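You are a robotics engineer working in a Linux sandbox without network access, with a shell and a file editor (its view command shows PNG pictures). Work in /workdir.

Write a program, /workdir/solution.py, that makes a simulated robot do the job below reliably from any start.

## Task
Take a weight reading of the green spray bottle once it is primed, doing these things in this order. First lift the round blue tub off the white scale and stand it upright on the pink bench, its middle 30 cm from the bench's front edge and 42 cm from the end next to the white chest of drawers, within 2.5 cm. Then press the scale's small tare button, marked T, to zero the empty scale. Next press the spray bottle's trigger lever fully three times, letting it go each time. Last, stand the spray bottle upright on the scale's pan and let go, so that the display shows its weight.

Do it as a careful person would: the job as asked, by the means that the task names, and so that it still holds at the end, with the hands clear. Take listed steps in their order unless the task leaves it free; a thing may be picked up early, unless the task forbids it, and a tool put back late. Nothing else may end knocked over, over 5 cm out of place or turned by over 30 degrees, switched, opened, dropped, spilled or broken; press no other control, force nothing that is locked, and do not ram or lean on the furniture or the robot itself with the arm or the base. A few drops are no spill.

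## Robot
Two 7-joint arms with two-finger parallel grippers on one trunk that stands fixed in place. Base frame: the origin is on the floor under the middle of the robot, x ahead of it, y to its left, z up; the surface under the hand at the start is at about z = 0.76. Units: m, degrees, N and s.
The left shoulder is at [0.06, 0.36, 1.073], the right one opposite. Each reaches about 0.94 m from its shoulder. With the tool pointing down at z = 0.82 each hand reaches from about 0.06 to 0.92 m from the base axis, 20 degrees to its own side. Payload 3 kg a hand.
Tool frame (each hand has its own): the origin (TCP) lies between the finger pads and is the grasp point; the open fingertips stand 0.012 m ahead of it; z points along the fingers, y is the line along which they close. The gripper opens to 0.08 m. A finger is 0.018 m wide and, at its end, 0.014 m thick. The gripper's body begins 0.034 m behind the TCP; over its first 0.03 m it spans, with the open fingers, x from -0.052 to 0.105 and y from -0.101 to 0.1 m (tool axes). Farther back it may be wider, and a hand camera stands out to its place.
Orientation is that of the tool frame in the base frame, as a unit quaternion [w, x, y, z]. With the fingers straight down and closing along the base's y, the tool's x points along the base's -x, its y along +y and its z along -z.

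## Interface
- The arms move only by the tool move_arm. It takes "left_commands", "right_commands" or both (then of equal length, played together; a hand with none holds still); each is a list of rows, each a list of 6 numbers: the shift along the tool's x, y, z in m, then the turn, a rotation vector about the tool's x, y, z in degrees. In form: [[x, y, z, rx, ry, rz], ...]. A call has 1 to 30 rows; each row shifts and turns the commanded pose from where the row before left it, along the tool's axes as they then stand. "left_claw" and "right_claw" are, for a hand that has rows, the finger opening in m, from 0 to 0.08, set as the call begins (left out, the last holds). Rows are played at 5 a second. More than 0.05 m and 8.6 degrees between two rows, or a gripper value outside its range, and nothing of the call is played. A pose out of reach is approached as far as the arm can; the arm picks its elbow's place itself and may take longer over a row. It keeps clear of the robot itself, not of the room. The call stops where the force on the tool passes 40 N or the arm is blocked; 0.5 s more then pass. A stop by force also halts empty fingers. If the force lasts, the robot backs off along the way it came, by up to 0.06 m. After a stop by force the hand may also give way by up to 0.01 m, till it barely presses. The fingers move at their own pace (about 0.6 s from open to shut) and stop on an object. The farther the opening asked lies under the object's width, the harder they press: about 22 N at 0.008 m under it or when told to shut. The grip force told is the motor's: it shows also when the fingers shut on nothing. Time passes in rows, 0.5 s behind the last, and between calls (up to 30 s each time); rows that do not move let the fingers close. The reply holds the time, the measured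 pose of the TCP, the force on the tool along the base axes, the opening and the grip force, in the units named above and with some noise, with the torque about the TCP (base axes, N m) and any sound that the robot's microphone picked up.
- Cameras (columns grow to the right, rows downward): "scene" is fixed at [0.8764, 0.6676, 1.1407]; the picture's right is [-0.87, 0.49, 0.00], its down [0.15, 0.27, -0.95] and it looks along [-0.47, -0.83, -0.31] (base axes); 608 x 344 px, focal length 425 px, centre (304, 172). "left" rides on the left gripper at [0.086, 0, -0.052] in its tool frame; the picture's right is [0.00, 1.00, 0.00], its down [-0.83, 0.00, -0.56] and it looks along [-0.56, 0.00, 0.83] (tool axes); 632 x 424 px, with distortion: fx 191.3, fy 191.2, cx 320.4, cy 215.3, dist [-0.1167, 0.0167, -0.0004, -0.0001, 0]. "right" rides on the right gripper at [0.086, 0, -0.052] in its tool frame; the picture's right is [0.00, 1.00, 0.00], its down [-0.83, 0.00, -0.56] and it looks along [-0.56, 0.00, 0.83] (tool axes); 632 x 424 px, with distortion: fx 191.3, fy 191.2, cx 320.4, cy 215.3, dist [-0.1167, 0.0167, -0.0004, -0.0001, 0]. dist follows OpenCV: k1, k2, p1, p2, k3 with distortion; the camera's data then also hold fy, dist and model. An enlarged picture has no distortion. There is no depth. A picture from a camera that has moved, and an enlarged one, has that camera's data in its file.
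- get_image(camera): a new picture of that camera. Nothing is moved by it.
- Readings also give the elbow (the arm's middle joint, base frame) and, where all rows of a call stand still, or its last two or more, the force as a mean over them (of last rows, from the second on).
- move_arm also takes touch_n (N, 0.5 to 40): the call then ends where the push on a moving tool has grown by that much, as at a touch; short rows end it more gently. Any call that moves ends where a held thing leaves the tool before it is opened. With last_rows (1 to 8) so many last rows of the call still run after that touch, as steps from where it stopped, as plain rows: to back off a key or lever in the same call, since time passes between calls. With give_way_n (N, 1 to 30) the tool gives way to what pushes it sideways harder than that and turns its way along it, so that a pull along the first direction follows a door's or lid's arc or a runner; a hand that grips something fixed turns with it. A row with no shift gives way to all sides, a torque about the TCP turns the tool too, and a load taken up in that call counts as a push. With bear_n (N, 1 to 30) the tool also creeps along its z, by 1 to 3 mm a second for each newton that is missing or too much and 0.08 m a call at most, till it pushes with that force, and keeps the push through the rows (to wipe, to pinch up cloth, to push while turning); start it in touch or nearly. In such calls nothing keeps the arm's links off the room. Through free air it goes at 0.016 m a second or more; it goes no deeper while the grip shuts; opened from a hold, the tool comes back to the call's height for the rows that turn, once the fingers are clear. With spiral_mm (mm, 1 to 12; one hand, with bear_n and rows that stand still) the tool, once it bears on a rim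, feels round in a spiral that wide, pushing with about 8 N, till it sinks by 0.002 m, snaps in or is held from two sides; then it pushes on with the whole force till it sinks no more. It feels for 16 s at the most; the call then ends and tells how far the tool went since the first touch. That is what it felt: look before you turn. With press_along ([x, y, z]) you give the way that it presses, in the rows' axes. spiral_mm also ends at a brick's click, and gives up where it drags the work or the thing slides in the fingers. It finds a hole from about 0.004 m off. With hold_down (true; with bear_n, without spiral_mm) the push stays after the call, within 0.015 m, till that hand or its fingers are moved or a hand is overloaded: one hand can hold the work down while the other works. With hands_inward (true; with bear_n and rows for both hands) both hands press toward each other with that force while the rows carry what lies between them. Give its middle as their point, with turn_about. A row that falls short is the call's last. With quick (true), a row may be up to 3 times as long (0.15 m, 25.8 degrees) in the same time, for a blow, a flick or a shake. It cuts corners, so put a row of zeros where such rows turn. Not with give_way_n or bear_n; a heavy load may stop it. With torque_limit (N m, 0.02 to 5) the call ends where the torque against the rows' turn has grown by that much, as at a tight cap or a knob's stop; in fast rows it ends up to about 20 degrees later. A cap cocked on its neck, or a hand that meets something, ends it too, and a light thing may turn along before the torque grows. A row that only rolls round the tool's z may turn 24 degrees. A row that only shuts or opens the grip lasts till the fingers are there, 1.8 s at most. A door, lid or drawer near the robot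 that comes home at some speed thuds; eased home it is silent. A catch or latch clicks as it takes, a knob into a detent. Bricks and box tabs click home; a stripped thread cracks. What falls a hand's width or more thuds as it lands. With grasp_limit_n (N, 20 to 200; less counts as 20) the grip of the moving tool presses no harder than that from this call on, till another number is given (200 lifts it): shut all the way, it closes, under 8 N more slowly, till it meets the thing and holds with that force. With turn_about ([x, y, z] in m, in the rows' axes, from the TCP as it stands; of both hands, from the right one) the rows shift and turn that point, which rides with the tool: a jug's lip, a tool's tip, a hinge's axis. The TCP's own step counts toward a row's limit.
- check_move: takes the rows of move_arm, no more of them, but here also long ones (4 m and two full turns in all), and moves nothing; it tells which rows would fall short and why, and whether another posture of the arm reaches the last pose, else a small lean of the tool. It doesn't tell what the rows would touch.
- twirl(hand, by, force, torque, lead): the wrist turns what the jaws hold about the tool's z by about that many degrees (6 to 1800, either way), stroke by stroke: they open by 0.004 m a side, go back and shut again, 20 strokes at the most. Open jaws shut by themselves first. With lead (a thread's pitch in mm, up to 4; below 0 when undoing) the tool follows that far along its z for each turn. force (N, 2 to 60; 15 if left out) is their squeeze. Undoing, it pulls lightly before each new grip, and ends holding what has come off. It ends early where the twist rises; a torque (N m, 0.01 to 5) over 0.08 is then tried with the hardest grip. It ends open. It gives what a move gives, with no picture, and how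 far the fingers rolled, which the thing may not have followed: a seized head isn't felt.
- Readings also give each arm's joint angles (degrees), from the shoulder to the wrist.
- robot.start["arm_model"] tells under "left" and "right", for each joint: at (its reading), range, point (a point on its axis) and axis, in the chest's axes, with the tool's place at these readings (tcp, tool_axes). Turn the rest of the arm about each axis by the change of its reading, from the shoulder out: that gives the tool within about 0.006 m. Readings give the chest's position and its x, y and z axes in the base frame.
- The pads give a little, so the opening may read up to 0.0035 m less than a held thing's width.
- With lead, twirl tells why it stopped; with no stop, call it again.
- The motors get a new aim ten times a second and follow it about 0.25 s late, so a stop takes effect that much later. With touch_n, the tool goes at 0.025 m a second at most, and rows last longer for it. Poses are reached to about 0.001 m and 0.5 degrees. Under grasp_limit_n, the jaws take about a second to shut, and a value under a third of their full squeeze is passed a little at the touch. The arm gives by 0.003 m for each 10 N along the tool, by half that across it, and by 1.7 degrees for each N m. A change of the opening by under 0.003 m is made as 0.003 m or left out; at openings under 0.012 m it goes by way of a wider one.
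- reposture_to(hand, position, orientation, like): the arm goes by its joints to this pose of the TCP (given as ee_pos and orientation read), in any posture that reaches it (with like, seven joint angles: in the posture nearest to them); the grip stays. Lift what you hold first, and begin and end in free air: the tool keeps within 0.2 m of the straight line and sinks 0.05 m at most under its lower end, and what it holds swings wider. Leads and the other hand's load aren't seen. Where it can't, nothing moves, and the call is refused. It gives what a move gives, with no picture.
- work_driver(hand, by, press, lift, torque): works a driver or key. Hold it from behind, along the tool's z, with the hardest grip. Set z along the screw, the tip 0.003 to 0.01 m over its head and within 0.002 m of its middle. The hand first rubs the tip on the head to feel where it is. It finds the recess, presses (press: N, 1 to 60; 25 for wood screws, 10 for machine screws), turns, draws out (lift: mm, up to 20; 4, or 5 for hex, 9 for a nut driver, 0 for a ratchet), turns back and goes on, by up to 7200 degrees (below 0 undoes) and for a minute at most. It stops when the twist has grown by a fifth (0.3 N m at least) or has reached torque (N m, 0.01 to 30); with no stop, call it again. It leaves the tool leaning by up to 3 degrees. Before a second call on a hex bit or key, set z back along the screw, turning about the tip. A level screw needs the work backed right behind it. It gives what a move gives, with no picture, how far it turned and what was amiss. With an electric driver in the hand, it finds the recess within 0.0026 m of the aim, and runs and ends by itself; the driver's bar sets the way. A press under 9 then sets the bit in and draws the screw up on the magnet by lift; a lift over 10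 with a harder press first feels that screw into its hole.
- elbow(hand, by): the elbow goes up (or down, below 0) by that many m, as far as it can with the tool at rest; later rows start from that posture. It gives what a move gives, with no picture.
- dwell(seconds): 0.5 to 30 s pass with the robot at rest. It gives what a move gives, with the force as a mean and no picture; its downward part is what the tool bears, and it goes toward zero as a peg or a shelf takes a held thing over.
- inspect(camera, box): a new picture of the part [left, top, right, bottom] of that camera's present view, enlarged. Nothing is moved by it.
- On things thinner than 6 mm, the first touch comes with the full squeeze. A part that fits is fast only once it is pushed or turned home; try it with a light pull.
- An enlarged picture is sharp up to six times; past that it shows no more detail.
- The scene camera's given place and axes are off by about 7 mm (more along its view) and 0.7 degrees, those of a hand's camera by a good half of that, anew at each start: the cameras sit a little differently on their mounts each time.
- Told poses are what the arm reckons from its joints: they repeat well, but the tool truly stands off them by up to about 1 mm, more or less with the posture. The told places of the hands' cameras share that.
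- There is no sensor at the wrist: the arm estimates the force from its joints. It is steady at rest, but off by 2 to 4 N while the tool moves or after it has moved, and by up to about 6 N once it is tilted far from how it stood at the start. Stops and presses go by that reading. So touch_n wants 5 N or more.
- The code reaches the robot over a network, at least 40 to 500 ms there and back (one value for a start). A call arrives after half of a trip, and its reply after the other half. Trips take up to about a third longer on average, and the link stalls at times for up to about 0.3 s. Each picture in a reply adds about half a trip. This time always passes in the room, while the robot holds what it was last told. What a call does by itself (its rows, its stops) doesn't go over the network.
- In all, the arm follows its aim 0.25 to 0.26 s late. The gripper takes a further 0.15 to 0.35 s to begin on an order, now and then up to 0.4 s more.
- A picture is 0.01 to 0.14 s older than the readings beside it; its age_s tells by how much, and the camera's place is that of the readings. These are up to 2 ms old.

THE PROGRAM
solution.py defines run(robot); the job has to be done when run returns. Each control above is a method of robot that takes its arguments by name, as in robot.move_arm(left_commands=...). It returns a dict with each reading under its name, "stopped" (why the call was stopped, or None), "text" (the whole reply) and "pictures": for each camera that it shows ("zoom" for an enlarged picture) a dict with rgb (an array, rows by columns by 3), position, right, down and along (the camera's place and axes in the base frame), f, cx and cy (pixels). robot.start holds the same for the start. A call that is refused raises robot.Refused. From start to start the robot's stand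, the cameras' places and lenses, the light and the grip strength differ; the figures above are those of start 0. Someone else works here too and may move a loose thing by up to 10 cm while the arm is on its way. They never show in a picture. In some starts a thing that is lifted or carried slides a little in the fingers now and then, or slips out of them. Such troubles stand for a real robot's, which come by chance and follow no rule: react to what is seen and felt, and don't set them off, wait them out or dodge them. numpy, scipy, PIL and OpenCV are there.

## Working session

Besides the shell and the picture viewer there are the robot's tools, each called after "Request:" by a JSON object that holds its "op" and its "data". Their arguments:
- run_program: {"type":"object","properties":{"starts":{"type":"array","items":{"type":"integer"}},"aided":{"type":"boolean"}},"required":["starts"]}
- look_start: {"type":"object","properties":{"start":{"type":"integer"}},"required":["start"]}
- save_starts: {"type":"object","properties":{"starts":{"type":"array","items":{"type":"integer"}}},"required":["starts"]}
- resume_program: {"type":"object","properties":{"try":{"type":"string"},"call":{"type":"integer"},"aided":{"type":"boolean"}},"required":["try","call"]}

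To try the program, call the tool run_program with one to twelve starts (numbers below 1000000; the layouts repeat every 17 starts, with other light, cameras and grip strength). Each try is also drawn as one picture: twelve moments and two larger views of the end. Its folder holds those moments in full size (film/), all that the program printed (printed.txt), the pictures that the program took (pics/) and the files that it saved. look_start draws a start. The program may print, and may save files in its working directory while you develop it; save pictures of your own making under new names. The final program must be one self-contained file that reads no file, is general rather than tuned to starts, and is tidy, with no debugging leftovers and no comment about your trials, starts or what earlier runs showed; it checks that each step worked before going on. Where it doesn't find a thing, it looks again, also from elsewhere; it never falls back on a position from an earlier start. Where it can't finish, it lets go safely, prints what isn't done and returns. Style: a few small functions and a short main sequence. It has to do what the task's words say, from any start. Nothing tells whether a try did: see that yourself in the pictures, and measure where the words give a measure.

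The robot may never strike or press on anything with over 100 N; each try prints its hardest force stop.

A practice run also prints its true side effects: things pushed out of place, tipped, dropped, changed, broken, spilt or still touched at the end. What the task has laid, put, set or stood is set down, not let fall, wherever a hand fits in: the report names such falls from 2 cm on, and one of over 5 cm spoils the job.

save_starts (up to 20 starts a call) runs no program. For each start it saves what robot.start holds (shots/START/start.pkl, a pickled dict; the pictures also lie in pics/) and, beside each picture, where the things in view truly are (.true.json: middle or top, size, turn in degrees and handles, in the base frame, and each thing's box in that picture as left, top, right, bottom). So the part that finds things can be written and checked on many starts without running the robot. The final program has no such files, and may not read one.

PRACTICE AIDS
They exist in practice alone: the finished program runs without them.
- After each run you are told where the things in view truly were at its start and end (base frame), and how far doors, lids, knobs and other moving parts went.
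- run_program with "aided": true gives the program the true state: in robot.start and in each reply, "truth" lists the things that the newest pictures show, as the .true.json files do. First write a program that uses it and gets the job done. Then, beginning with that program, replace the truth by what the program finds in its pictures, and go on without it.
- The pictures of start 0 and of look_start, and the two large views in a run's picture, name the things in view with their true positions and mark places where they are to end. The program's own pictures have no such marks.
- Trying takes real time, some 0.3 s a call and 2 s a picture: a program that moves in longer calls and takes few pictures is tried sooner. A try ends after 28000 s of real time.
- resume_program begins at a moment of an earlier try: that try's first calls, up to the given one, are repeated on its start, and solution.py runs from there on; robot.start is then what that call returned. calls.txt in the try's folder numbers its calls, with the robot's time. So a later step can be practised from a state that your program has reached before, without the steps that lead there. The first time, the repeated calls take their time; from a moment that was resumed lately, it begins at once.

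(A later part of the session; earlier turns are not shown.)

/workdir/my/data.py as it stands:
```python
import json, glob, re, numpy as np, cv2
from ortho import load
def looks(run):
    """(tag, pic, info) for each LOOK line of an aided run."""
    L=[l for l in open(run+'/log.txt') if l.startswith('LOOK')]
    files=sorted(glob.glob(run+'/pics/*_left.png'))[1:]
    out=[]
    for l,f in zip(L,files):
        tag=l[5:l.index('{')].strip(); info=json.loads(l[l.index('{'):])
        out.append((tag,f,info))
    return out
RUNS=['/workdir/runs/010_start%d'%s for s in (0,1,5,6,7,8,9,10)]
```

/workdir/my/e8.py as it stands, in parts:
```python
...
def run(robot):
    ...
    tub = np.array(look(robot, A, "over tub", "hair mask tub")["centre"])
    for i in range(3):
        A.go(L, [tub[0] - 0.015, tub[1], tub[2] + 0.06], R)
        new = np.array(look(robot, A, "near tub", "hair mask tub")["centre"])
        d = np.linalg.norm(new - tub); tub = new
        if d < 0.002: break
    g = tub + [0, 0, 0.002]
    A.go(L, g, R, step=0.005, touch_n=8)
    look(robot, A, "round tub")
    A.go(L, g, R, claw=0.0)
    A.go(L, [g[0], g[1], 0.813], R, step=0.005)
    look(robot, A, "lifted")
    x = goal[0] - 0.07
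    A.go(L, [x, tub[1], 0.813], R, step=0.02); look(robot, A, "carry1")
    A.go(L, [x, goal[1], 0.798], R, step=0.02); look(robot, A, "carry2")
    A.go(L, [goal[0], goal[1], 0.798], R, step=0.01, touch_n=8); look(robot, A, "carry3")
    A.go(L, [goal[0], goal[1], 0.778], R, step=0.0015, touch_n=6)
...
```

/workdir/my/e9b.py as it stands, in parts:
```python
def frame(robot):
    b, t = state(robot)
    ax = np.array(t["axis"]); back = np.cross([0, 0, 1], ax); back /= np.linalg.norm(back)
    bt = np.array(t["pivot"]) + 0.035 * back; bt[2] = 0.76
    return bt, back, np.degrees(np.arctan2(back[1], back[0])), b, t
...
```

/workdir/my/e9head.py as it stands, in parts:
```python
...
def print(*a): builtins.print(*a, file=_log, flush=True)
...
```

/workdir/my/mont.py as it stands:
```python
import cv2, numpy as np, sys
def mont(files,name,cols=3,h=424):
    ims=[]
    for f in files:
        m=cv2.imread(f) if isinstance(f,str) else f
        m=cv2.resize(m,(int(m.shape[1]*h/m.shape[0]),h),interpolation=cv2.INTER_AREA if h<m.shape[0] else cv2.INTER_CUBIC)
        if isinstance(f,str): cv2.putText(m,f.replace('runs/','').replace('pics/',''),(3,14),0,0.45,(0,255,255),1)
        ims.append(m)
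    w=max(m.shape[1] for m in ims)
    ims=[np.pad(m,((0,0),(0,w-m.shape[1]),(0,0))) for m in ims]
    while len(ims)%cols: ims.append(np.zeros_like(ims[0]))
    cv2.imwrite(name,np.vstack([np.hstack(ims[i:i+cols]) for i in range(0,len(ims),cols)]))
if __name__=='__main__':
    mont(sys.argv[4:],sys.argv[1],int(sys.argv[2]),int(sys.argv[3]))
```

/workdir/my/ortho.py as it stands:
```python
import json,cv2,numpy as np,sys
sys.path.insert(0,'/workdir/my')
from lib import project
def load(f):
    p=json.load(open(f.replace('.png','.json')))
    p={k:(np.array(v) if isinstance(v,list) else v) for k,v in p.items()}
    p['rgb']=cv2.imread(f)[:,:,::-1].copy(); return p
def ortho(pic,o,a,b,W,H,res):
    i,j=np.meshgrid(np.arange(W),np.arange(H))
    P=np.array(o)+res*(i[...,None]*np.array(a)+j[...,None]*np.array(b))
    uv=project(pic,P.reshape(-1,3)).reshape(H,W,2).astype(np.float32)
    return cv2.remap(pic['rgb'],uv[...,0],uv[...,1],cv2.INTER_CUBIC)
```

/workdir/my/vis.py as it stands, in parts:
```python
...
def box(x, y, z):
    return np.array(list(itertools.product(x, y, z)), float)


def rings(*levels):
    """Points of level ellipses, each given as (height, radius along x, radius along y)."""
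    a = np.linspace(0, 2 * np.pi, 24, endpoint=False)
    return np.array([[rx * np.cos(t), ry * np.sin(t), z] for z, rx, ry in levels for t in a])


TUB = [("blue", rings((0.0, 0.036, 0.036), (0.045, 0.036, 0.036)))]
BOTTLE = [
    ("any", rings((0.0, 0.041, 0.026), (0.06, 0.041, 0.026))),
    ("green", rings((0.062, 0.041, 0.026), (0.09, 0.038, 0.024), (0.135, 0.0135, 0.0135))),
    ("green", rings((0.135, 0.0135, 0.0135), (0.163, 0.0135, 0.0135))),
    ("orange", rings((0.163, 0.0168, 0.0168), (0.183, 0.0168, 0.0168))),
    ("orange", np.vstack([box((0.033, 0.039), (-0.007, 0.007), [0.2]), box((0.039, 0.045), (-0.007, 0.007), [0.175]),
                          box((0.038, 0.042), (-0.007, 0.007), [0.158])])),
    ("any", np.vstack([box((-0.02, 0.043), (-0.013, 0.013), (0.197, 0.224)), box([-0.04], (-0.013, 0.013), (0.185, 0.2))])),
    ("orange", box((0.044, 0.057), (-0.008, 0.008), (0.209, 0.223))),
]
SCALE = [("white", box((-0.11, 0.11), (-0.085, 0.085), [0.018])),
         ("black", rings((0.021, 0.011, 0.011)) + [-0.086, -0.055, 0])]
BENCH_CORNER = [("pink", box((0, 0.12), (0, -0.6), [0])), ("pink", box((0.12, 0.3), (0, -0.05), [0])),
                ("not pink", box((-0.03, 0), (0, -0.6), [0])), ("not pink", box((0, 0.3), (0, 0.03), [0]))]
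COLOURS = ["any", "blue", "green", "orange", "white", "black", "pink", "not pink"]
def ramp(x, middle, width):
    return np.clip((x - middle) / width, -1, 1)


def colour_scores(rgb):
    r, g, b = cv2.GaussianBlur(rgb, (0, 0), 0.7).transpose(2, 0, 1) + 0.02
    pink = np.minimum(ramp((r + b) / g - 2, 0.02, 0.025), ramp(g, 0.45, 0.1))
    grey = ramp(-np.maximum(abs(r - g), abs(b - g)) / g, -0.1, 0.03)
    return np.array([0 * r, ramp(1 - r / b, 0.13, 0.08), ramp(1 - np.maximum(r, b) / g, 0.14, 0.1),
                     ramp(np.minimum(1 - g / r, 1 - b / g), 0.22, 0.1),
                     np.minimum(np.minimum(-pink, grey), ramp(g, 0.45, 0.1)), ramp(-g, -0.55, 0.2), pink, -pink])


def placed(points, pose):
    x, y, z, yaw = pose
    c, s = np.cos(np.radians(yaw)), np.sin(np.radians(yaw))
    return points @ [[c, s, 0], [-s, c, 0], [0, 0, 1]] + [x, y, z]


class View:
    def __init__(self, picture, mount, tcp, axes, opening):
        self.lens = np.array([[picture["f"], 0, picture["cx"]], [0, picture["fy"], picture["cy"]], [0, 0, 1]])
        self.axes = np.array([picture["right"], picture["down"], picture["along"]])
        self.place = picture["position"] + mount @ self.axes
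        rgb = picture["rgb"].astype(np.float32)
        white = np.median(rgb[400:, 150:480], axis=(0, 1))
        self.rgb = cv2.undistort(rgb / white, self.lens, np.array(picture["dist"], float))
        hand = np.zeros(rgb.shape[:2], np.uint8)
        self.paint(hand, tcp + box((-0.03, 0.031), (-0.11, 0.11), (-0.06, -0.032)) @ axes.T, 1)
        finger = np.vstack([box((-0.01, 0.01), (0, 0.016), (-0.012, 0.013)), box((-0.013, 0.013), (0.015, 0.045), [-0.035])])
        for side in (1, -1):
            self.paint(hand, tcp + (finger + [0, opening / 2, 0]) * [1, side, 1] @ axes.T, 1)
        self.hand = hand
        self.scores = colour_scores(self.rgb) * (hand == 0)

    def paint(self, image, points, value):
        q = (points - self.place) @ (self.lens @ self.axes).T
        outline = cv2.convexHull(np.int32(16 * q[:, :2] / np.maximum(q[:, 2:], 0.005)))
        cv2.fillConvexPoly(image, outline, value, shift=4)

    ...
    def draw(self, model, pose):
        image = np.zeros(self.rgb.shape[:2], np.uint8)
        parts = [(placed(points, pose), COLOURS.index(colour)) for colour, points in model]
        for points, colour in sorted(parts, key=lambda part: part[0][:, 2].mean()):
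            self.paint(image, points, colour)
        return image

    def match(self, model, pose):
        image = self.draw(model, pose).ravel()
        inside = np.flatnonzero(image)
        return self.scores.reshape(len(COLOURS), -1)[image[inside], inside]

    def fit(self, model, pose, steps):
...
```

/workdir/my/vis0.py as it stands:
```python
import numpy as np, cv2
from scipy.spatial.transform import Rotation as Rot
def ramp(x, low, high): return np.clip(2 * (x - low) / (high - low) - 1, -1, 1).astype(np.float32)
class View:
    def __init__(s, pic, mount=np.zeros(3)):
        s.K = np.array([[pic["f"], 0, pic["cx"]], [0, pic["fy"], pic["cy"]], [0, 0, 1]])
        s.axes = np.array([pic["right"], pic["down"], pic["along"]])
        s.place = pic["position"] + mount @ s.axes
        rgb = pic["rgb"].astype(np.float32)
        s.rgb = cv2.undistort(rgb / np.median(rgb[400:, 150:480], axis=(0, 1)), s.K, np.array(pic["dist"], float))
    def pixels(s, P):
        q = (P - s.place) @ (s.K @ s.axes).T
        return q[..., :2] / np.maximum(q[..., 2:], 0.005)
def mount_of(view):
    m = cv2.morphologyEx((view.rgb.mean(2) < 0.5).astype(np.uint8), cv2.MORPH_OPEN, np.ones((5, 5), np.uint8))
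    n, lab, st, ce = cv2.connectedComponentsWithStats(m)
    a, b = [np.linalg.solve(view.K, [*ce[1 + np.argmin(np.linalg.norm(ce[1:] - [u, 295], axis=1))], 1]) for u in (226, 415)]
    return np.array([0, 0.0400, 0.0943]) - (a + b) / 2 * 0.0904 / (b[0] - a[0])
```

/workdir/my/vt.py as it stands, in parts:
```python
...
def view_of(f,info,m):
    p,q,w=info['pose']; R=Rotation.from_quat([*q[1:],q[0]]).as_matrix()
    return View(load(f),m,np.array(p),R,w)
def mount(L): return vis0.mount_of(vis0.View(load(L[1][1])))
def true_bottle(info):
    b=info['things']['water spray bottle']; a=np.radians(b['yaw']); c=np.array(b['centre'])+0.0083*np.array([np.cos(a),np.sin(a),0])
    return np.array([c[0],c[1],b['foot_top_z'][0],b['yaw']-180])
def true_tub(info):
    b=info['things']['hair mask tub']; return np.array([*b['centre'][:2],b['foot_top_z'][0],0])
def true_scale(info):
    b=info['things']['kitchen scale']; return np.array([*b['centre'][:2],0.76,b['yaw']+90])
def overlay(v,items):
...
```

View /workdir/my/m.png

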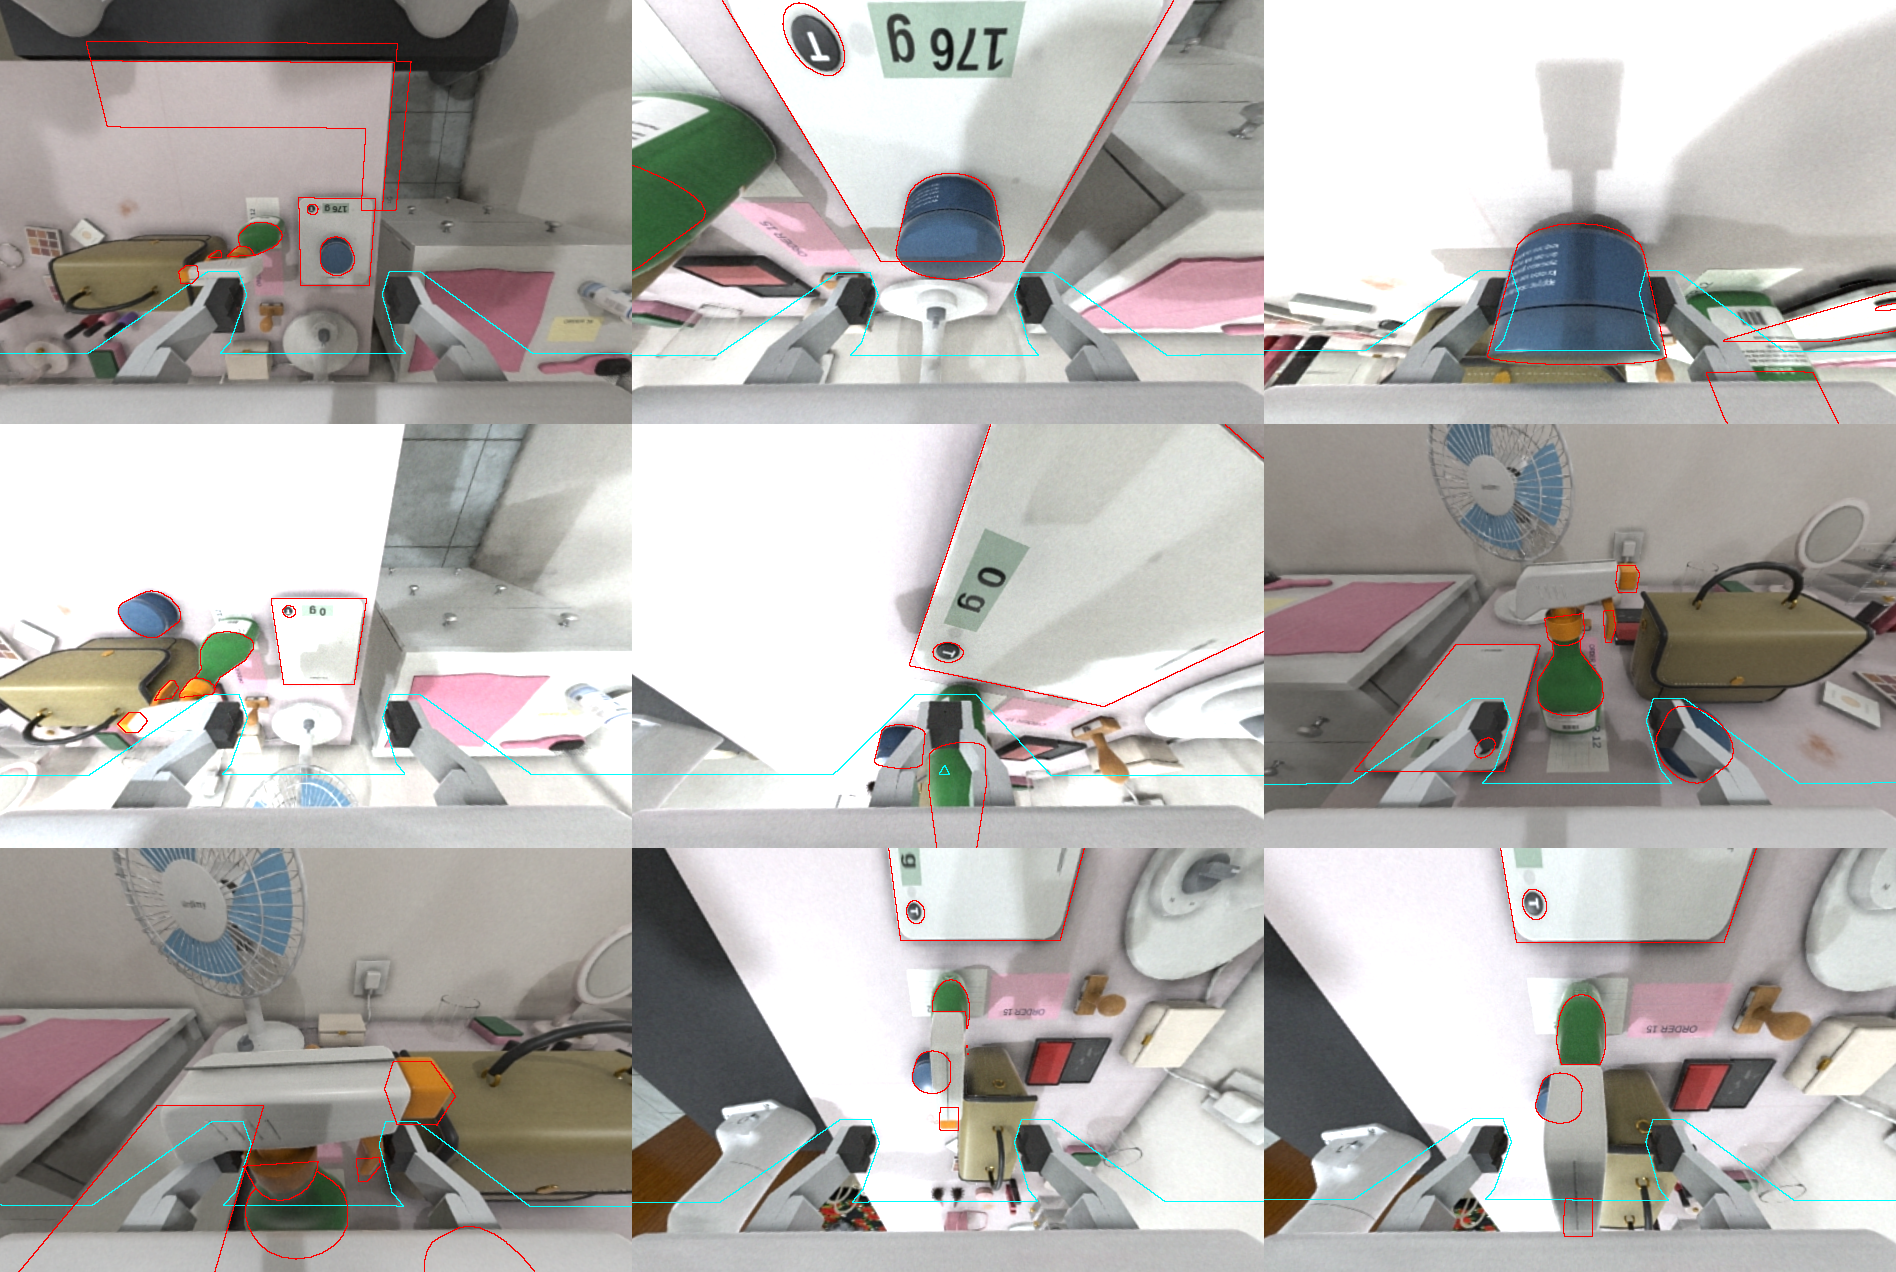

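```bash
cd /workdir/my && python3 - <<'EOF'
s=open('vis.py').read()
s=s.replace('''        white = np.median(rgb[400:, 150:480], axis=(0, 1))
        self.rgb = cv2.undistort(rgb / white,''','''        rgb /= np.median(rgb[400:, 150:480], axis=(0, 1))
        self.rgb = cv2.undistort(rgb / np.percentile(rgb[..., 1], 90),''')
s=s.replace("box((-0.03, 0.031), (-0.11, 0.11)","box((-0.03, 0.022), (-0.11, 0.11)").replace("(0.015, 0.045), [-0.035]","(0.015, 0.038), [-0.035]")
s=s.replace('''        parts = [(placed(points, pose), COLOURS.index(colour)) for colour, points in model]
        for points, colour in sorted(parts, key=lambda part: part[0][:, 2].mean()):
            self.paint(image, points, colour)''','''        for colour, points in model:
            self.paint(image, placed(points, pose), COLOURS.index(colour))''')
a='''    ("any", np.vstack([box((-0.02, 0.043), (-0.013, 0.013), (0.197, 0.224)), box([-0.04], (-0.013, 0.013), (0.185, 0.2))])),
'''
b='''    ("orange", box((0.044, 0.057), (-0.008, 0.008), (0.209, 0.223))),
'''
s=s.replace(a+b,b+'''    ("any", np.vstack([box((-0.022, 0.042), (-0.012, 0.012), (0.197, 0.221)), box([-0.04], (-0.01, 0.01), (0.19, 0.2))])),
''')
s=s.replace('''    ("orange", rings((0.163, 0.0168, 0.0168), (0.183, 0.0168, 0.0168))),
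''','''    ("orange", rings((0.163, 0.0168, 0.0168), (0.183, 0.0168, 0.0168))),
    ("orange", rings((0.183, 0.0095, 0.0095), (0.197, 0.0095, 0.0095))),
''')
s=s.replace("ramp(g, 0.45, 0.1)","ramp(g, 0.35, 0.1)").replace("ramp(-g, -0.55, 0.2)","ramp(-g, -0.45, 0.15)")
open('vis.py','w').write(s)
EOF
cat > vt2.py <<'EOF'
from vt import *
import sys
rng=np.random.default_rng(0)
from collections import defaultdict
E=defaultdict(list)
for r in RUNS:
    L=looks(r); m=mount(L); seen=set()
    for t,f,info in L:
        if t in seen: t+='2'
        seen.add(t)
        jobs=[]
        if t in ('survey','over tub','near tub','placed','scale','carry2','lifted'): jobs.append(('tub',TUB,true_tub(info),(0.008,0.008,0.008 if t in('near tub','placed','carry2','lifted','over tub') else 0,0)))
        if t in ('survey','over tub','scale','after tare','high','side high','before','nearer','press 0','press 2','high2','above'): jobs.append(('bottle',BOTTLE,true_bottle(info),(0.008,0.008,0,8)))
        if t in ('survey','over tub','scale','button','high','high2'): jobs.append(('scale',SCALE,true_scale(info),(0.008,0.008,0,4)))
        if t in ('survey','scale'): jobs.append(('bench',BENCH_CORNER,true_scale(L[0][2])+[-0.38,0.11,0,0],(0.016,0.016,0,4)))
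        if not jobs: continue
        v=view_of(f,info,m)
        for n,M,T,st in jobs:
            if n=='bottle' and abs(T[2]-0.76)>0.003: continue
            t0=time.time(); p=v.fit(M,T+rng.uniform(-1,1,4)*st,st); s=v.match(M,p); 
            E[n,t].append([*((p-T)*[1000,1000,1000,1]),s[s!=0].mean()*100 if s.any() else 0,(s!=0).sum(),time.time()-t0])
for k in sorted(E):
    e=np.array(E[k]); print('%-7s%-11s'%k,'mean',e[:,:4].mean(0),'sd',e[:,:4].std(0),'max',abs(e[:,:4]).max(0),'q %d-%d'%(e[:,4].min(),e[:,4].max()),'px %d'%e[:,5].min(),'t %.1f'%e[:,6].mean())
EOF
python3 vt2.py
```

```text
bench  scale       mean [54.9  1.5  0.   0.2] sd [4.4 1.6 0.  0.2] max [60.4  3.3  0.   0.5] q 94-97 px 50003 t 0.3
bench  survey      mean [-5.4  0.1  0.   0.3] sd [2.  1.8 0.  0.2] max [7.9 2.9 0.  0.7] q 90-96 px 26165 t 0.2
bottle above       mean [-0.4  1.8  0.  -1.3] sd [0.9 0.4 0.  1.5] max [1.5 2.1 0.  3.6] q 44-53 px 1271 t 0.2
bottle after tare  mean [-1.8  4.   0.   4. ] sd [1.  2.1 0.  1.2] max [3.6 6.  0.  6.1] q 80-83 px 1576 t 0.2
bottle before      mean [ 2.1 -0.8  0.  -0.8] sd [0.9 1.  0.  2.1] max [3.7 2.6 0.  5.4] q 84-87 px 5371 t 0.2
bottle high        mean [-2.6  1.7  0.   0.1] sd [1.  1.4 0.  0.6] max [4.4 3.4 0.  1. ] q 73-80 px 1107 t 0.2
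bottle high2       mean [-1.3  3.1  0.   0.5] sd [0.7 0.8 0.  0.7] max [2.4 4.2 0.  1.8] q 67-78 px 1082 t 0.2
bottle nearer      mean [ 1.9 -0.8  0.  -1.2] sd [0.9 0.8 0.  0.9] max [3.1 1.9 0.  2.5] q 80-85 px 7763 t 0.2
bottle over tub    mean [-0.9  1.2  0.   1.2] sd [1.  2.1 0.  0.7] max [2.5 4.7 0.  1.7] q 81-85 px 6454 t 0.2
bottle press 0     mean [ 1.4 -0.5  0.  -0.3] sd [0.8 0.9 0.  0.4] max [2.5 1.7 0.  1. ] q 44-56 px 7659 t 0.2
bottle press 2     mean [ 1.5 -0.4  0.  -0.3] sd [0.6 0.7 0.  0.9] max [2.3 1.6 0.  1.4] q 46-56 px 7554 t 0.2
bottle scale       mean [-2.6  1.   0.  -0.2] sd [1.6 1.9 0.  0.6] max [5.2 4.1 0.  0.9] q 81-84 px 2905 t 0.2
bottle side high   mean [ 3.2 -0.5  0.   1.7] sd [1.5 1.2 0.  0.6] max [5.5 3.4 0.  2.4] q 67-78 px 1403 t 0.2
bottle survey      mean [-2.9  0.3  0.   1. ] sd [1.7 1.5 0.  0.9] max [5.1 2.7 0.  2.1] q 73-89 px 969 t 0.2
scale  button      mean [ 2.9 10.1  0.   5.6] sd [ 9.4 23.9  0.  15.4] max [27.6 73.4  0.  46.3] q 86-92 px 57837 t 0.3
scale  high        mean [-1.2  1.5  0.  -0. ] sd [1.5 1.8 0.  0.4] max [3.6 4.2 0.  0.7] q 59-90 px 8583 t 0.2
scale  high2       mean [-0.5  3.6  0.   0.2] sd [1.6 1.9 0.  0.6] max [2.5 5.8 0.  0.9] q 69-92 px 14684 t 0.2
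scale  over tub    mean [-1.6  0.4  0.   0.3] sd [2.  1.2 0.  0.4] max [4.9 1.9 0.  0.8] q 54-64 px 21338 t 0.2
scale  scale       mean [-2.2  0.8  0.   0.2] sd [1.9 1.3 0.  0.1] max [6.1 2.7 0.  0.4] q 47-89 px 7089 t 0.2
scale  survey      mean [-3.2 -0.6  0.   0.3] sd [2.1 1.3 0.  0.5] max [5.6 2.5 0.  1.1] q 55-64 px 5863 t 0.2
tub    carry2      mean [ 7.3  0.1 -3.4  0. ] sd [2.5 0.9 5.2 0. ] max [10.4  2.   8.8  0. ] q 0-98 px 0 t 0.1
tub    lifted      mean [ 8.3 -0.6 -6.1  0. ] sd [2.  0.7 2.1 0. ] max [10.6  1.5  9.4  0. ] q 93-97 px 14220 t 0.2
tub    near tub    mean [ 3.5  0.  -3.8  0. ] sd [0.8 0.8 0.5 0. ] max [5.2 1.7 4.5 0. ] q 93-96 px 8351 t 0.2
tub    over tub    mean [ 3.3 -0.2 -9.7  0. ] sd [1.  1.3 1.4 0. ] max [ 4.9  1.9 12.1  0. ] q 94-96 px 2480 t 0.2
tub    placed      mean [ 3.   0.2 -1.6  0. ] sd [1.1 0.8 2.8 0. ] max [4.5 1.5 5.6 0. ] q 0-96 px 0 t 0.1
tub    scale       mean [-0.2  0.4  0.   0. ] sd [1.7 2.6 0.  0. ] max [2.8 4.7 0.  0. ] q 82-89 px 1746 t 0.1
tub    survey      mean [-2.6 -0.4  0.   0. ] sd [1.9 1.6 0.  0. ] max [4.7 3.2 0.  0. ] q 65-74 px 1006 t 0.0
```

```bash
cd /workdir/my && cat > vt3.py <<'EOF'
from vt import *
from scipy.optimize import least_squares
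np.set_printoptions(precision=2,suppress=True,linewidth=200)
# precise landmarks: the button's middle (black disc) in every view in which it is free
rows=[]
for ri,r in enumerate(RUNS):
    L=looks(r); m=mount(L)
    for t,f,info in L:
        S=true_scale(info)
        if abs(S[3])>0.5 or np.linalg.norm(S-true_scale(L[0][2]))>0.0005: continue
        v=view_of(f,info,m); B=placed(np.array([[-0.086,-0.055,0.0205]]),S)[0]
        q=(B-v.place)@(v.lens@v.axes).T
        if q[2]<0.03: continue
        u=q[:2]/q[2]; rad=191*0.011/q[2]
        if not(rad*2<u[0]<632-rad*2 and rad*2<u[1]<424-rad*2) or cv2.dilate(v.hand,np.ones((25,25)))[int(u[1]),int(u[0])]: continue
        M=[("black", rings((0.0205, 0.0095, 0.0095)))]
        p=v.fit(M,[B[0],B[1],0.76,0],(0.004,0.004,0,0)); s=v.match(M,p)
        if s.mean()<0.2: continue
        rows.append((ri,t,v.place,v.axes,B,np.array([p[0],p[1],B[2]])))
print(len(rows), set(r[1] for r in rows))
def res(x,rows):
    out=[]
    for ri,t,c,A,B,P in rows:
        a=A@(P-c); a=a/a[2]
        b=Rotation.from_rotvec(x[3:6],degrees=True).apply(A@(B-c)-x[:3]/1000); b=b/b[2]
        out+=list((a-b)[:2]*191)
    return np.array(out)
X=[]
for ri in range(8):
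    R=[r for r in rows if r[0]==ri]
    s=least_squares(res,np.zeros(6),args=(R,),loss='soft_l1',f_scale=0.5); print(ri,len(R),s.x,'rms px %.2f'%s.fun.std()); X.append(s.x)
print(np.mean(X,0),np.std(X,0))
EOF
python3 vt3.py
```

```text
10 {'side high', 'button'}
0 0 [0. 0. 0. 0. 0. 0.] rms px nan
1 1 [-0.31  9.08 -0.23 23.46  0.78  0.42] rms px 0.00
2 1 [-0.09  0.09 -0.01  0.24  0.22 -0.01] rms px 0.00
3 1 [-0.13  0.3  -0.01  0.75  0.32 -0.02] rms px 0.00
4 2 [-0.48  1.22  0.22  0.2  -0.06  0.24] rms px 0.00
5 2 [ 0.13  0.98  0.15  0.17 -0.55 -0.67] rms px 0.00
6 1 [-0.08  0.28 -0.01  0.69  0.19 -0.  ] rms px 0.00
7 2 [ 0.1  -0.02 -0.08  0.79  0.06  0.03] rms px 0.00
[-0.11  1.49  0.    3.29  0.12 -0.  ] [0.19 2.9  0.13 7.63 0.35 0.29]
numpy/_core/_methods.py:222: RuntimeWarning: Degrees of freedom <= 0 for slice
  ret = _var(a, axis=axis, dtype=dtype, out=out, ddof=ddof,
numpy/_core/_methods.py:180: RuntimeWarning: invalid value encountered in divide
  arrmean = um.true_divide(arrmean, div, out=arrmean,
numpy/_core/_methods.py:214: RuntimeWarning: invalid value encountered in scalar divide
  ret = ret.dtype.type(ret / rcount)
```

```bash
cd /workdir/my && python3 - <<'EOF'
s=open('vt3.py').read()
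a=s.index('        M=[("black"'); b=s.index('print(len(rows)')
s=s[:a]+'''        i,j=np.meshgrid(np.arange(-40,41),np.arange(-40,41)); P=B+0.0005*np.stack([i,j,0*i],-1)
        q=(P-v.place)@(v.lens@v.axes).T; uv=(q[...,:2]/q[...,2:]).astype(np.float32)
        g=cv2.remap(v.rgb[...,1].copy(),uv[...,0],uv[...,1],cv2.INTER_CUBIC)
        disc=cv2.circle(np.zeros((45,45),np.float32),(22,22),19,1,-1); disc=cv2.GaussianBlur(disc,(0,0),1.5)
        c=cv2.matchTemplate(-g,disc,cv2.TM_CCOEFF_NORMED); k=np.unravel_index(c.argmax(),c.shape)
        if c.max()<0.6: continue
        if ri==2: print(t,round(float(c.max()),2),np.percentile(g,[5,15,80]))
        rows.append((ri,t,v.place,v.axes,B,B+0.0005*np.array([k[1]-18,k[0]-18,0])))
'''+s[b:]
open('vt3.py','w').write(s)
EOF
python3 vt3.py 2>&1 | tail -30
```

```text
survey 0.9 [0.36 0.72 0.95]
over tub 0.86 [0.34 0.78 1.04]
scale 0.89 [0.33 0.69 0.97]
button 0.81 [0.21 0.47 0.76]
after tare 0.89 [0.34 0.72 1.  ]
high 0.91 [0.42 0.73 1.  ]
high2 0.88 [0.41 0.75 0.99]
above 0.85 [0.38 0.76 0.99]
round 0.81 [0.38 0.75 0.99]
lifted 0.84 [0.36 0.76 0.99]
carried 0.87 [0.45 0.76 1.03]
placed 0.89 [0.51 0.79 1.04]
end 0.89 [0.37 0.71 0.97]
86 {'button', 'round', 'lifted', 'scale', 'placed', 'end', 'survey', 'carried', 'after tare', 'over tub', 'side high', 'high2', 'above', 'high'}
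0 1 [ 0.02  0.02 -0.    0.12 -0.19  0.  ] rms px 0.00
1 11 [-1.22  2.51 -1.09  0.24 -0.41 -0.02] rms px 0.26
2 13 [-1.19  0.86 -0.81  0.01 -0.3  -0.31] rms px 0.26
3 13 [-1.29  2.   -0.37  0.15 -0.02 -0.15] rms px 0.48
4 14 [-0.04  1.24 -1.21  0.29 -0.13 -0.05] rms px 0.30
5 7 [ 1.65  1.8  -0.71 -0.17  0.39  0.1 ] rms px 0.59
6 13 [ 0.    0.42 -2.63  0.6   0.05  0.08] rms px 0.32
7 14 [-0.07  0.43 -1.55  0.52 -0.07 -0.25] rms px 0.29
[-0.27  1.16 -1.05  0.22 -0.08 -0.08] [0.92 0.82 0.75 0.24 0.22 0.14]
```

```bash
cd /workdir/my && cat > sol.py <<'EOF'
"""Clear and tare the scale, prime the spray bottle and weigh it, all with the left hand and its camera.

A pose is (x, y, z of the foot, yaw in degrees) in the base frame. Things are found by fitting the
outlines of coloured shapes to the picture.
"""
import itertools
from collections import namedtuple

import cv2
import numpy as np
from scipy.spatial.transform import Rotation

BENCH_Z = 0.76
PAN_Z = BENCH_Z + 0.018
TRAVEL_Z = BENCH_Z + 0.29
OPEN = 0.08
UP = np.array([0.0, 0.0, 1.0])


class Trouble(Exception):
    """A step did not go as it should."""


def need(condition, complaint):
    if not condition:
        raise Trouble(complaint)


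# Geometry

def attitude(yaw, lean, roll=0):
    """Tool axes: fingers down, leaned forward by lean, all turned about the vertical by yaw."""
    return Rotation.from_euler("ZYZ", [yaw, 180 - lean, roll], degrees=True).as_matrix()


def placed(points, pose):
    c, s = np.cos(np.radians(pose[3])), np.sin(np.radians(pose[3]))
    return np.asarray(points) @ [[c, s, 0], [-s, c, 0], [0, 0, 1]] + pose[:3]


def apart(a, b):
    return np.hypot(a[0] - b[0], a[1] - b[1])


def wrapped(angle, period=360):
    return (angle + period / 2) % period - period / 2


def box(x, y, z):
    return np.array(list(itertools.product(x, y, z)), float)


def rings(*levels):
    """Points of level ellipses, each given as (height, radius along x, radius along y)."""
    turn = np.linspace(0, 2 * np.pi, 24, endpoint=False)
    return np.array([[rx * np.cos(a), ry * np.sin(a), z] for z, rx, ry in levels for a in turn])


# The things. Parts are convex and are painted in their order.

Thing = namedtuple("Thing", "name colour middle floors yaws parts")
COLOURS = ["any", "blue", "green", "orange", "white", "dark", "pink", "not pink"]
AROUND = range(0, 360, 30)
BUTTON = np.array([-0.104, -0.055, 0.021])

CORNER = Thing("bench's corner", "pink", 0, [BENCH_Z], [-10, 0, 10], [
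    ("pink", box((0, 0.12), (0, -0.6), [0])),
    ("pink", box((0.12, 0.3), (0, -0.03), [0])),
    ("not pink", box((-0.03, 0), (0, -0.6), [0])),
    ("not pink", box((0, 0.3), (0, 0.03), [0]))])
SCALE = Thing("scale", "white", 0.018, [BENCH_Z], AROUND, [
    ("pink", box((-0.148, 0.112), (-0.105, 0.105), [0])),
    ("white", box((-0.128, 0.092), (-0.085, 0.085), (0.004, 0.018))),
    ("any", rings((0.018, 0.05, 0.05))),
    ("dark", rings((0, 0.009, 0.009)) + BUTTON)])
TUB = Thing("tub", "blue", 0.03, [BENCH_Z, PAN_Z], [0], [
    ("blue", rings((0.001, 0.035, 0.035), (0.033, 0.036, 0.036), (0.044, 0.0355, 0.0355)))])
BOTTLE = Thing("spray bottle", "green", 0.09, [BENCH_Z, PAN_Z], AROUND, [
    ("green", rings((0.062, 0.041, 0.026), (0.09, 0.038, 0.024), (0.135, 0.0135, 0.0135))),
    ("green", rings((0.135, 0.0135, 0.0135), (0.163, 0.0135, 0.0135))),
    ("orange", rings((0.163, 0.0168, 0.0168), (0.183, 0.0168, 0.0168))),
    ("orange", box((0.038, 0.044), (-0.007, 0.007), (0.16, 0.185))),
    ("orange", box((0.044, 0.057), (-0.008, 0.008), (0.209, 0.223))),
    ("any", np.vstack([box((-0.022, 0.042), (-0.012, 0.012), (0.196, 0.221)), box([-0.04], (-0.01, 0.01), (0.19, 0.2))]))])

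FINGER = np.vstack([box((-0.01, 0.01), (0, 0.016), (-0.012, 0.013)), box((-0.013, 0.013), (0.015, 0.038), [-0.035])])
PALM = box((-0.03, 0.022), (-0.11, 0.11), (-0.06, -0.032))
PADS_SEEN_AT = np.array([0, 0.0416, 0.0931])
PADS_APART = 0.0904


# Seeing

def ramp(value, middle, width):
    return np.clip((value - middle) / width, -1, 1)


def colour_scores(rgb):
    """For each of COLOURS, how well each pixel has it, from -1 to 1."""
    r, g, b = cv2.GaussianBlur(rgb / np.percentile(rgb[..., 1], 90), (0, 0), 0.7).transpose(2, 0, 1) + 0.02
    rosy = ramp((r + b) / g - 2, 0.02, 0.025)
    light = np.minimum(ramp(g, 0.3, 0.1), ramp(-np.maximum(abs(r - g), abs(b - g)) / g, -0.15, 0.04))
    pink = np.minimum(rosy, light)
    return np.array([
        0 * r,
        ramp(1 - r / b, 0.13, 0.08),
        ramp(1 - np.maximum(r, b) / g, 0.14, 0.1),
        ramp(np.minimum(1 - g / r, 1 - b / g), 0.22, 0.1),
        np.minimum(-rosy, light),
        ramp(-g / cv2.dilate(g, np.ones((31, 31))), -0.75, 0.15),
        pink,
        -pink])


def patches(mask, size):
    """The pixels (column, row) of the four largest patches of a mask that are at least size thick."""
    count, labels = cv2.connectedComponents(cv2.morphologyEx(np.uint8(mask), cv2.MORPH_OPEN, np.ones((size, size))))
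    largest = 1 + np.argsort(-np.bincount(labels.ravel())[1:])[:4]
    return [np.argwhere(labels == i)[:, ::-1] for i in largest]


class View:
    """A picture from the hand's camera, undistorted, white-balanced on the gripper and with the hand masked."""

    def __init__(self, picture, mount, tcp, axes, opening):
        self.lens = np.array([[picture["f"], 0, picture["cx"] - 0.5], [0, picture["fy"], picture["cy"] - 0.5], [0, 0, 1]])
        camera = np.array([picture["right"], picture["down"], picture["along"]])
        self.place, self.projection = picture["position"] + mount @ camera, self.lens @ camera
        rgb = picture["rgb"].astype(np.float32)
        self.rgb = cv2.undistort(rgb / np.median(rgb[400:, 150:480], axis=(0, 1)), self.lens, np.array(picture["dist"], float))
        hand = np.zeros(rgb.shape[:2], np.uint8)
        finger = FINGER + [0, opening / 2, 0]
        for part in (PALM, finger, finger * [1, -1, 1]):
            self.paint(hand, tcp + part @ axes.T, 1)
        self.free = hand == 0
        self.scores = colour_scores(self.rgb) * self.free

    def paint(self, image, points, value):
        q = (points - self.place) @ self.projection.T
        if q[:, 2].max() > 0.005:
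            outline = cv2.convexHull(np.int32(16 * q[:, :2] / np.maximum(q[:, 2:], 0.005)))
            cv2.fillConvexPoly(image, outline, value, shift=4)

    def compare(self, thing, pose):
        """The colour that each visible pixel of the thing should have at this pose, and its score."""
        image = np.zeros(self.free.shape, np.uint8)
        for colour, points in thing.parts:
            self.paint(image, placed(points, pose), COLOURS.index(colour))
        inside = np.flatnonzero((image > 0) & self.free)
        colours = image.ravel()[inside]
        return colours, self.scores.reshape(len(COLOURS), -1)[colours, inside]

    def match(self, thing, pose):
        return self.compare(thing, pose)[1].sum()

    def shows(self, thing, pose):
        colours, scores = self.compare(thing, pose)
        each = [scores[colours == COLOURS.index(colour)] for colour, _ in thing.parts if colour != "any"]
        return all(len(part) > 15 and part.mean() > 0 for part in each) and scores.mean() > 0.3

    def fit(self, thing, pose, steps):
        """The best matching pose near the given one; steps of zero keep their coordinate fixed."""
        moves = [np.array(move) for move in itertools.product(*[(0, s, -s) if s else [0] for s in steps])]
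        for size in 0.5 ** np.arange(5):
            for _ in range(15):
                move = max(moves, key=lambda m: self.match(thing, pose + size * m))
                pose = pose + size * move
                if not move.any():
                    break
        return pose

    def guesses(self, thing, floor):
        """Poses to start from: at each patch of the thing's colour that lies within reach."""
        for pixels in patches(self.scores[COLOURS.index(thing.colour)] > 0, 5):
            rays = np.column_stack([pixels, np.ones(len(pixels))]) @ np.linalg.inv(self.projection).T
            spots = self.place + rays * (floor + thing.middle - self.place[2]) / np.minimum(rays[:, 2:], -0.01)
            x, y, _ = spots[np.argmax(spots[:, 1] - spots[:, 0])] if thing is CORNER else np.median(spots, axis=0)
            if np.hypot(x, y) < 0.9:
                yield from (np.array([x, y, floor, yaw]) for yaw in thing.yaws)

    def locate(self, thing, expected=None):
        """The thing's pose, or None if this view does not show it."""
        starts = [] if expected is None else [expected]
        for floor in thing.floors:
            starts += sorted(self.guesses(thing, floor), key=lambda pose: -self.match(thing, pose))[:2]
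        poses = [self.fit(thing, pose, (0.008, 0.008, 0, 6 * (len(thing.yaws) > 1))) for pose in starts]
        return max((p for p in poses if self.shows(thing, p)), key=lambda p: self.match(thing, p), default=None)


def mount_error(views):
    """How far the camera sits from its told place, from where the open black pads show; None if unclear."""
    dark = np.max([view.rgb.mean(axis=2) for view in views], axis=0) < 0.5
    pads = sorted((p for p in patches(dark, 5) if 800 < len(p) < 2400), key=lambda p: p[:, 0].mean())
    if len(pads) != 2 or abs(np.log(len(pads[0]) / len(pads[1]))) > 0.2:
        return None
    a, b = (np.linalg.solve(views[0].lens, [*p.mean(axis=0), 1]) for p in pads)
    error = PADS_SEEN_AT - (a + b) / 2 * PADS_APART / (b[0] - a[0])
    return error if np.linalg.norm(error) < 0.025 else None
EOF
cat > vt4.py <<'EOF'
from data import *
from sol import *
import time, sys
from mont import mont
from collections import defaultdict
np.set_printoptions(precision=1,suppress=True,linewidth=200)
def view_of(f,info,m=np.zeros(3)):
    p,q,w=info['pose']; R=Rotation.from_quat([*q[1:],q[0]]).as_matrix()
    return View(load(f),m,np.array(p),R,w)
def true(th,info,first):
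    T=info['things']
    if th is BOTTLE:
        b=T['water spray bottle']; a=np.radians(b['yaw']); c=np.array(b['centre'])+0.0083*np.array([np.cos(a),np.sin(a),0])
        return np.array([c[0],c[1],b['foot_top_z'][0],b['yaw']-180])
    if th is TUB: b=T['hair mask tub']; return np.array([*b['centre'][:2],b['foot_top_z'][0],0])
    if th is SCALE: b=T['kitchen scale']; return np.array([b['centre'][0]+0.018,b['centre'][1],0.76,b['yaw']+90])
    return true(SCALE,first,first)+[-0.398,0.11,0,0]
def one(r):
    out=[]
    L=looks(r); m=mount_error([view_of(f,i) for t,f,i in L[:2]]); seen=set()
    for t,f,info in L:
        if t in seen: t+='2'
        seen.add(t)
        W={TUB.name:('survey','over tub','near tub','round tub','placed','scale','high','side high'),BOTTLE.name:('survey','over tub','near tub','scale','after tare','high','side high','before','nearer','press 0','press 2','primed','out','high2','above','round','placed2','end'),SCALE.name:('survey','over tub','scale','button','high','high2','end','after tare','placed2'),CORNER.name:('survey','scale','over tub','high2')}
        jobs=[th for th in (TUB,BOTTLE,SCALE,CORNER) if t in W[th.name] and th.name[:2] in sys.argv[1:]]
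        if not jobs: continue
        v=view_of(f,info,m)
        for th in jobs:
            T=true(th,info,L[0][2])
            if T[2]<0.7: continue
            t0=time.time(); p=v.locate(th); dt=time.time()-t0
            c,s=v.compare(th,T if p is None else p)
            q=[(s[c==k].mean()*100 if (c==k).any() else -100) for k in sorted({COLOURS.index(n) for n,_ in th.parts}-{0})]
            e=np.full(4,np.nan) if p is None else (p-T)*[1000,1000,1000,1]; e[3]=wrapped(e[3])
            out.append(((th.name[:6],t),[*e,dt,*q]))
    return out
if __name__=='__main__':
    import multiprocessing, warnings; warnings.simplefilter('ignore')
    E=defaultdict(list)
    for o in multiprocessing.Pool(2).map(one,RUNS):
        for k,e in o: E[k].append(e)
    for k in sorted(E):
        e=np.array(E[k]); print('%-7s%-11s'%k,'%d/%d'%(np.isfinite(e[:,0]).sum(),len(e)),'mean',np.nanmean(e[:,:4],0),'max',np.nanmax(abs(e[:,:4]),0),'qmin',e[:,5:].min(0).astype(int),'t %.1f'%e[:,4].mean())
EOF
time python3 vt4.py tu sp sc be
```

```text
multiprocessing.pool.RemoteTraceback: 
"""
Traceback (most recent call last):
  File "/workdir/my/vt4.py", line 27, in one
    v=view_of(f,info,m)
  File "/workdir/my/vt4.py", line 9, in view_of
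    return View(load(f),m,np.array(p),R,w)
  File "/workdir/my/sol.py", line 128, in __init__
    self.place, self.projection = picture["position"] + mount @ camera, self.lens @ camera
                                                        ~~~~~~^~~~~~~~
ValueError: matmul: Input operand 0 does not have enough dimensions (has 0, gufunc core with signature (n?,k),(k,m?)->(n?,m?) requires 1)
"""

The above exception was the direct cause of the following exception:

Traceback (most recent call last):
  File "/workdir/my/vt4.py", line 40, in <module>
    for o in multiprocessing.Pool(2).map(one,RUNS):
             ~~~~~~~~~~~~~~~~~~~~~~~~~~~^^^^^^^^^^
ValueError: matmul: Input operand 0 does not have enough dimensions (has 0, gufunc core with signature (n?,k),(k,m?)->(n?,m?) requires 1)

real	0m45.972s
user	1m18.356s
sys	0m1.055s
```

```bash
cd /workdir/my && python3 - <<'EOF'
from vt4 import *
T=[]
for r in RUNS:
    L=looks(r); V=[view_of(f,i) for t,f,i in L[:2]]
    dark = np.max([view.rgb.mean(axis=2) for view in V], axis=0) < 0.5
    print(r[-7:],[(len(p),p.mean(0).round()) for p in patches(dark,5)])
EOF
```

```text
_start0 [(1667, array([421., 296.])), (1586, array([225., 294.])), (149, array([530.,  32.])), (125, array([222.,  59.]))]
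_start1 [(1176, array([229., 289.])), (1120, array([400., 289.])), (97, array([223.,  65.])), (30, array([504.,   8.]))]
_start5 [(1284, array([225., 300.])), (1198, array([401., 299.])), (115, array([497.,   9.]))]
_start6 [(1365, array([416., 291.])), (1284, array([231., 291.])), (92, array([227.,  62.])), (86, array([506.,   6.]))]
_start7 [(1501, array([214., 292.])), (1344, array([402., 292.])), (65, array([505.,   6.])), (45, array([217.,  61.]))]
_start8 [(1731, array([427., 305.])), (1623, array([227., 305.])), (139, array([505.,  10.])), (35, array([519.,   9.]))]
_start9 [(1729, array([500.,  18.])), (1225, array([226., 291.])), (1207, array([404., 291.])), (241, array([427., 113.]))]
start10 [(1409, array([417., 298.])), (1325, array([234., 299.])), (380, array([507.,   9.])), (107, array([394., 178.]))]
```

```bash
cd /workdir/my && python3 - <<'EOF'
s=open('sol.py').read()
s=s.replace('''    pads = sorted((p for p in patches(dark, 5) if 800 < len(p) < 2400), key=lambda p: p[:, 0].mean())
''','''    near_hand = cv2.dilate(np.uint8(~views[0].free), np.ones((41, 41))) > 0
    pads = sorted((p for p in patches(dark & near_hand, 5)[:2] if 800 < len(p) < 2400), key=lambda p: p[:, 0].mean())
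''')
open('sol.py','w').write(s)
EOF
time python3 vt4.py tu sp sc be
```

```text
bench' high2       8/8 mean [ -3.2 -29.4   0.   -0. ] max [ 5.3 39.1  0.   0.5] qmin [93 61] t 0.2
bench' over tub    8/8 mean [ 240.  -319.8    0.     0.7] max [242.4 323.7   0.    1.6] qmin [48 88] t 0.2
bench' scale       8/8 mean [56.3  2.8  0.   0.1] max [62.3  4.9  0.   0.5] qmin [95 92] t 0.2
bench' survey      8/8 mean [-3.8  1.4  0.   0.3] max [7.2 4.4 0.  1. ] qmin [93 71] t 0.2
scale  after tare  3/8 mean [-15.2  27.1   0.   -6.1] max [ 38.   59.1   0.  153.4] qmin [43 13 12] t 0.2
scale  button      1/8 mean [-41.   -6.9   0.   90.4] max [41.   6.9  0.  90.4] qmin [ 53 -41   9] t 0.4
scale  end         1/8 mean [0.1 3.4 0.  1.1] max [0.1 3.4 0.  1.1] qmin [10 53 71] t 0.3
scale  high        8/8 mean [-33.5   6.8   0.  -79.1] max [41.2  9.1  0.  92.5] qmin [50  2  0] t 0.1
scale  high2       8/8 mean [ 2.1  0.1  0.  -0. ] max [5.8 3.6 0.  0.8] qmin [63 38 64] t 0.2
scale  over tub    8/8 mean [2.8 0.6 0.  0.1] max [5.2 2.4 0.  0.4] qmin [82 38 70] t 0.2
scale  placed2     8/8 mean [1.2 2.5 0.  0.2] max [2.9 4.5 0.  1.1] qmin [84 58 26] t 0.1
scale  scale       0/8 mean [nan nan nan nan] max [nan nan nan nan] qmin [35 50 74] t 0.2
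scale  survey      0/8 mean [nan nan nan nan] max [nan nan nan nan] qmin [79 42 72] t 0.2
spray  above       0/6 mean [nan nan nan nan] max [nan nan nan nan] qmin [ 64 -43] t 0.3
spray  after tare  8/8 mean [-3.1  9.7  6.8  5. ] max [ 8.7 25.4 18.   7.5] qmin [80  9] t 0.3
spray  before      8/8 mean [-0.6 -0.7  0.  -2. ] max [2.5 2.4 0.  5.6] qmin [92 70] t 0.3
spray  end         6/6 mean [-1.   0.2  0.   0.7] max [3.2 1.5 0.  2.6] qmin [85 43] t 0.3
spray  high        8/8 mean [-0.2  0.   0.   0.3] max [2.5 3.2 0.  3. ] qmin [84 41] t 0.3
spray  high2       6/6 mean [0.1 0.9 0.  0.5] max [1.4 2.2 0.  1.5] qmin [82 19] t 0.3
spray  near tub    0/8 mean [nan nan nan nan] max [nan nan nan nan] qmin [  98 -100] t 0.7
spray  nearer      8/8 mean [-0.2 -0.7  0.  -2. ] max [2.1 2.  0.  3.8] qmin [88 69] t 0.4
spray  out         8/8 mean [ 0.1 -0.5  0.4 -2.2] max [2.6 2.5 2.  4.8] qmin [80 57] t 0.3
spray  over tub    8/8 mean [-2.5  5.6  6.8  2.2] max [ 9.1 14.8 18.   4.5] qmin [79 53] t 0.3
spray  placed2     2/6 mean [0.5 0.6 0.  0.6] max [0.6 1.5 0.  1.1] qmin [ 68 -31] t 0.3
spray  press 0     4/8 mean [-10.5 -22.4   0.  -84.7] max [12.8 27.1  0.  90. ] qmin [ 1 35] t 0.3
spray  press 2     3/8 mean [-11.4 -18.2   0.  -85.8] max [15.2 22.2  0.  98. ] qmin [ 0 34] t 0.2
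spray  primed      4/8 mean [ -7.1 -20.5   0.  -80.3] max [14.3 28.3  0.  94.5] qmin [ 2 11] t 0.3
spray  round       0/6 mean [nan nan nan nan] max [nan nan nan nan] qmin [  75 -100] t 0.3
spray  scale       8/8 mean [ 0.9 -0.5  0.  -0.7] max [5.4 3.9 0.  1.5] qmin [92 61] t 0.3
spray  side high   8/8 mean [ 0.4 -1.1  0.   1.8] max [2.7 3.8 0.  3. ] qmin [78 43] t 0.3
spray  survey      7/8 mean [-1.1  1.9  2.6  1.1] max [10.3 12.8 18.   3. ] qmin [  82 -100] t 0.3
tub    high        8/8 mean [ 1.2 -0.6  0.   0. ] max [3.2 3.9 0.  0. ] qmin [84] t 0.0
tub    near tub    8/8 mean [1.2 0.1 0.  0. ] max [3.  1.8 0.  0. ] qmin [93] t 0.0
tub    over tub    8/8 mean [0.2 0.3 0.  0. ] max [1.8 2.4 0.  0. ] qmin [93] t 0.0
tub    placed      7/8 mean [1.9 0.1 0.  0. ] max [3.1 1.6 0.  0. ] qmin [-100] t 0.0
tub    round tub   8/8 mean [ 1.7 -0.1  0.   0. ] max [3.7 1.3 0.  0. ] qmin [87] t 0.1
tub    scale       8/8 mean [ 1.6 -0.8  0.   0. ] max [5.4 5.4 0.  0. ] qmin [91] t 0.0
tub    side high   8/8 mean [ 1.  -0.7 -2.3  0. ] max [ 4.8  7.9 18.   0. ] qmin [85] t 0.0
tub    survey      8/8 mean [ 11.2   2.5 -18.    0. ] max [14.5  7.4 18.   0. ] qmin [88] t 0.0
real	0m36.112s
user	1m10.798s
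sys	0m0.534s
```

```bash
cd /workdir/my && cat > ov.py <<'EOF'
from vt4 import *
def overlay(v,items,cls=False):
    im=np.clip(v.rgb/np.percentile(v.rgb,90)*215,0,255).astype(np.uint8)[:,:,::-1].copy()
    if cls:
        im=im//3
        for k,col in ((1,(255,100,0)),(2,(0,200,0)),(3,(0,140,255)),(4,(255,255,255)),(6,(200,120,255))): im[v.scores[k]>0]=col
    labs=[(np.uint8(~v.free),(255,255,0))]
    for th,p in items:
        lab=np.zeros(v.free.shape,np.uint8)
        for c,P in th.parts: v.paint(lab,placed(P,p),COLOURS.index(c) or 99)
        labs.append((lab,(0,0,255)))
    for lab,col in labs: im[cv2.morphologyEx(lab,cv2.MORPH_GRADIENT,np.ones((2,2)))>0]=col
    return im
if __name__=='__main__':
    L=looks(RUNS[int(sys.argv[1])]); m=mount_error([view_of(f,i) for t,f,i in L[:2]]); T=[];U=[]
    for t,f,info in L:
        if t in sys.argv[2:]:
            v=view_of(f,info,m); it=[(BOTTLE,true(BOTTLE,info,0))]
            T.append(overlay(v,it)); U.append(overlay(v,it,True))
    mont(T+U,'m.png',len(T),424)
EOF
python3 ov.py 2 survey "press 0" above
```

```text
(no output)
```

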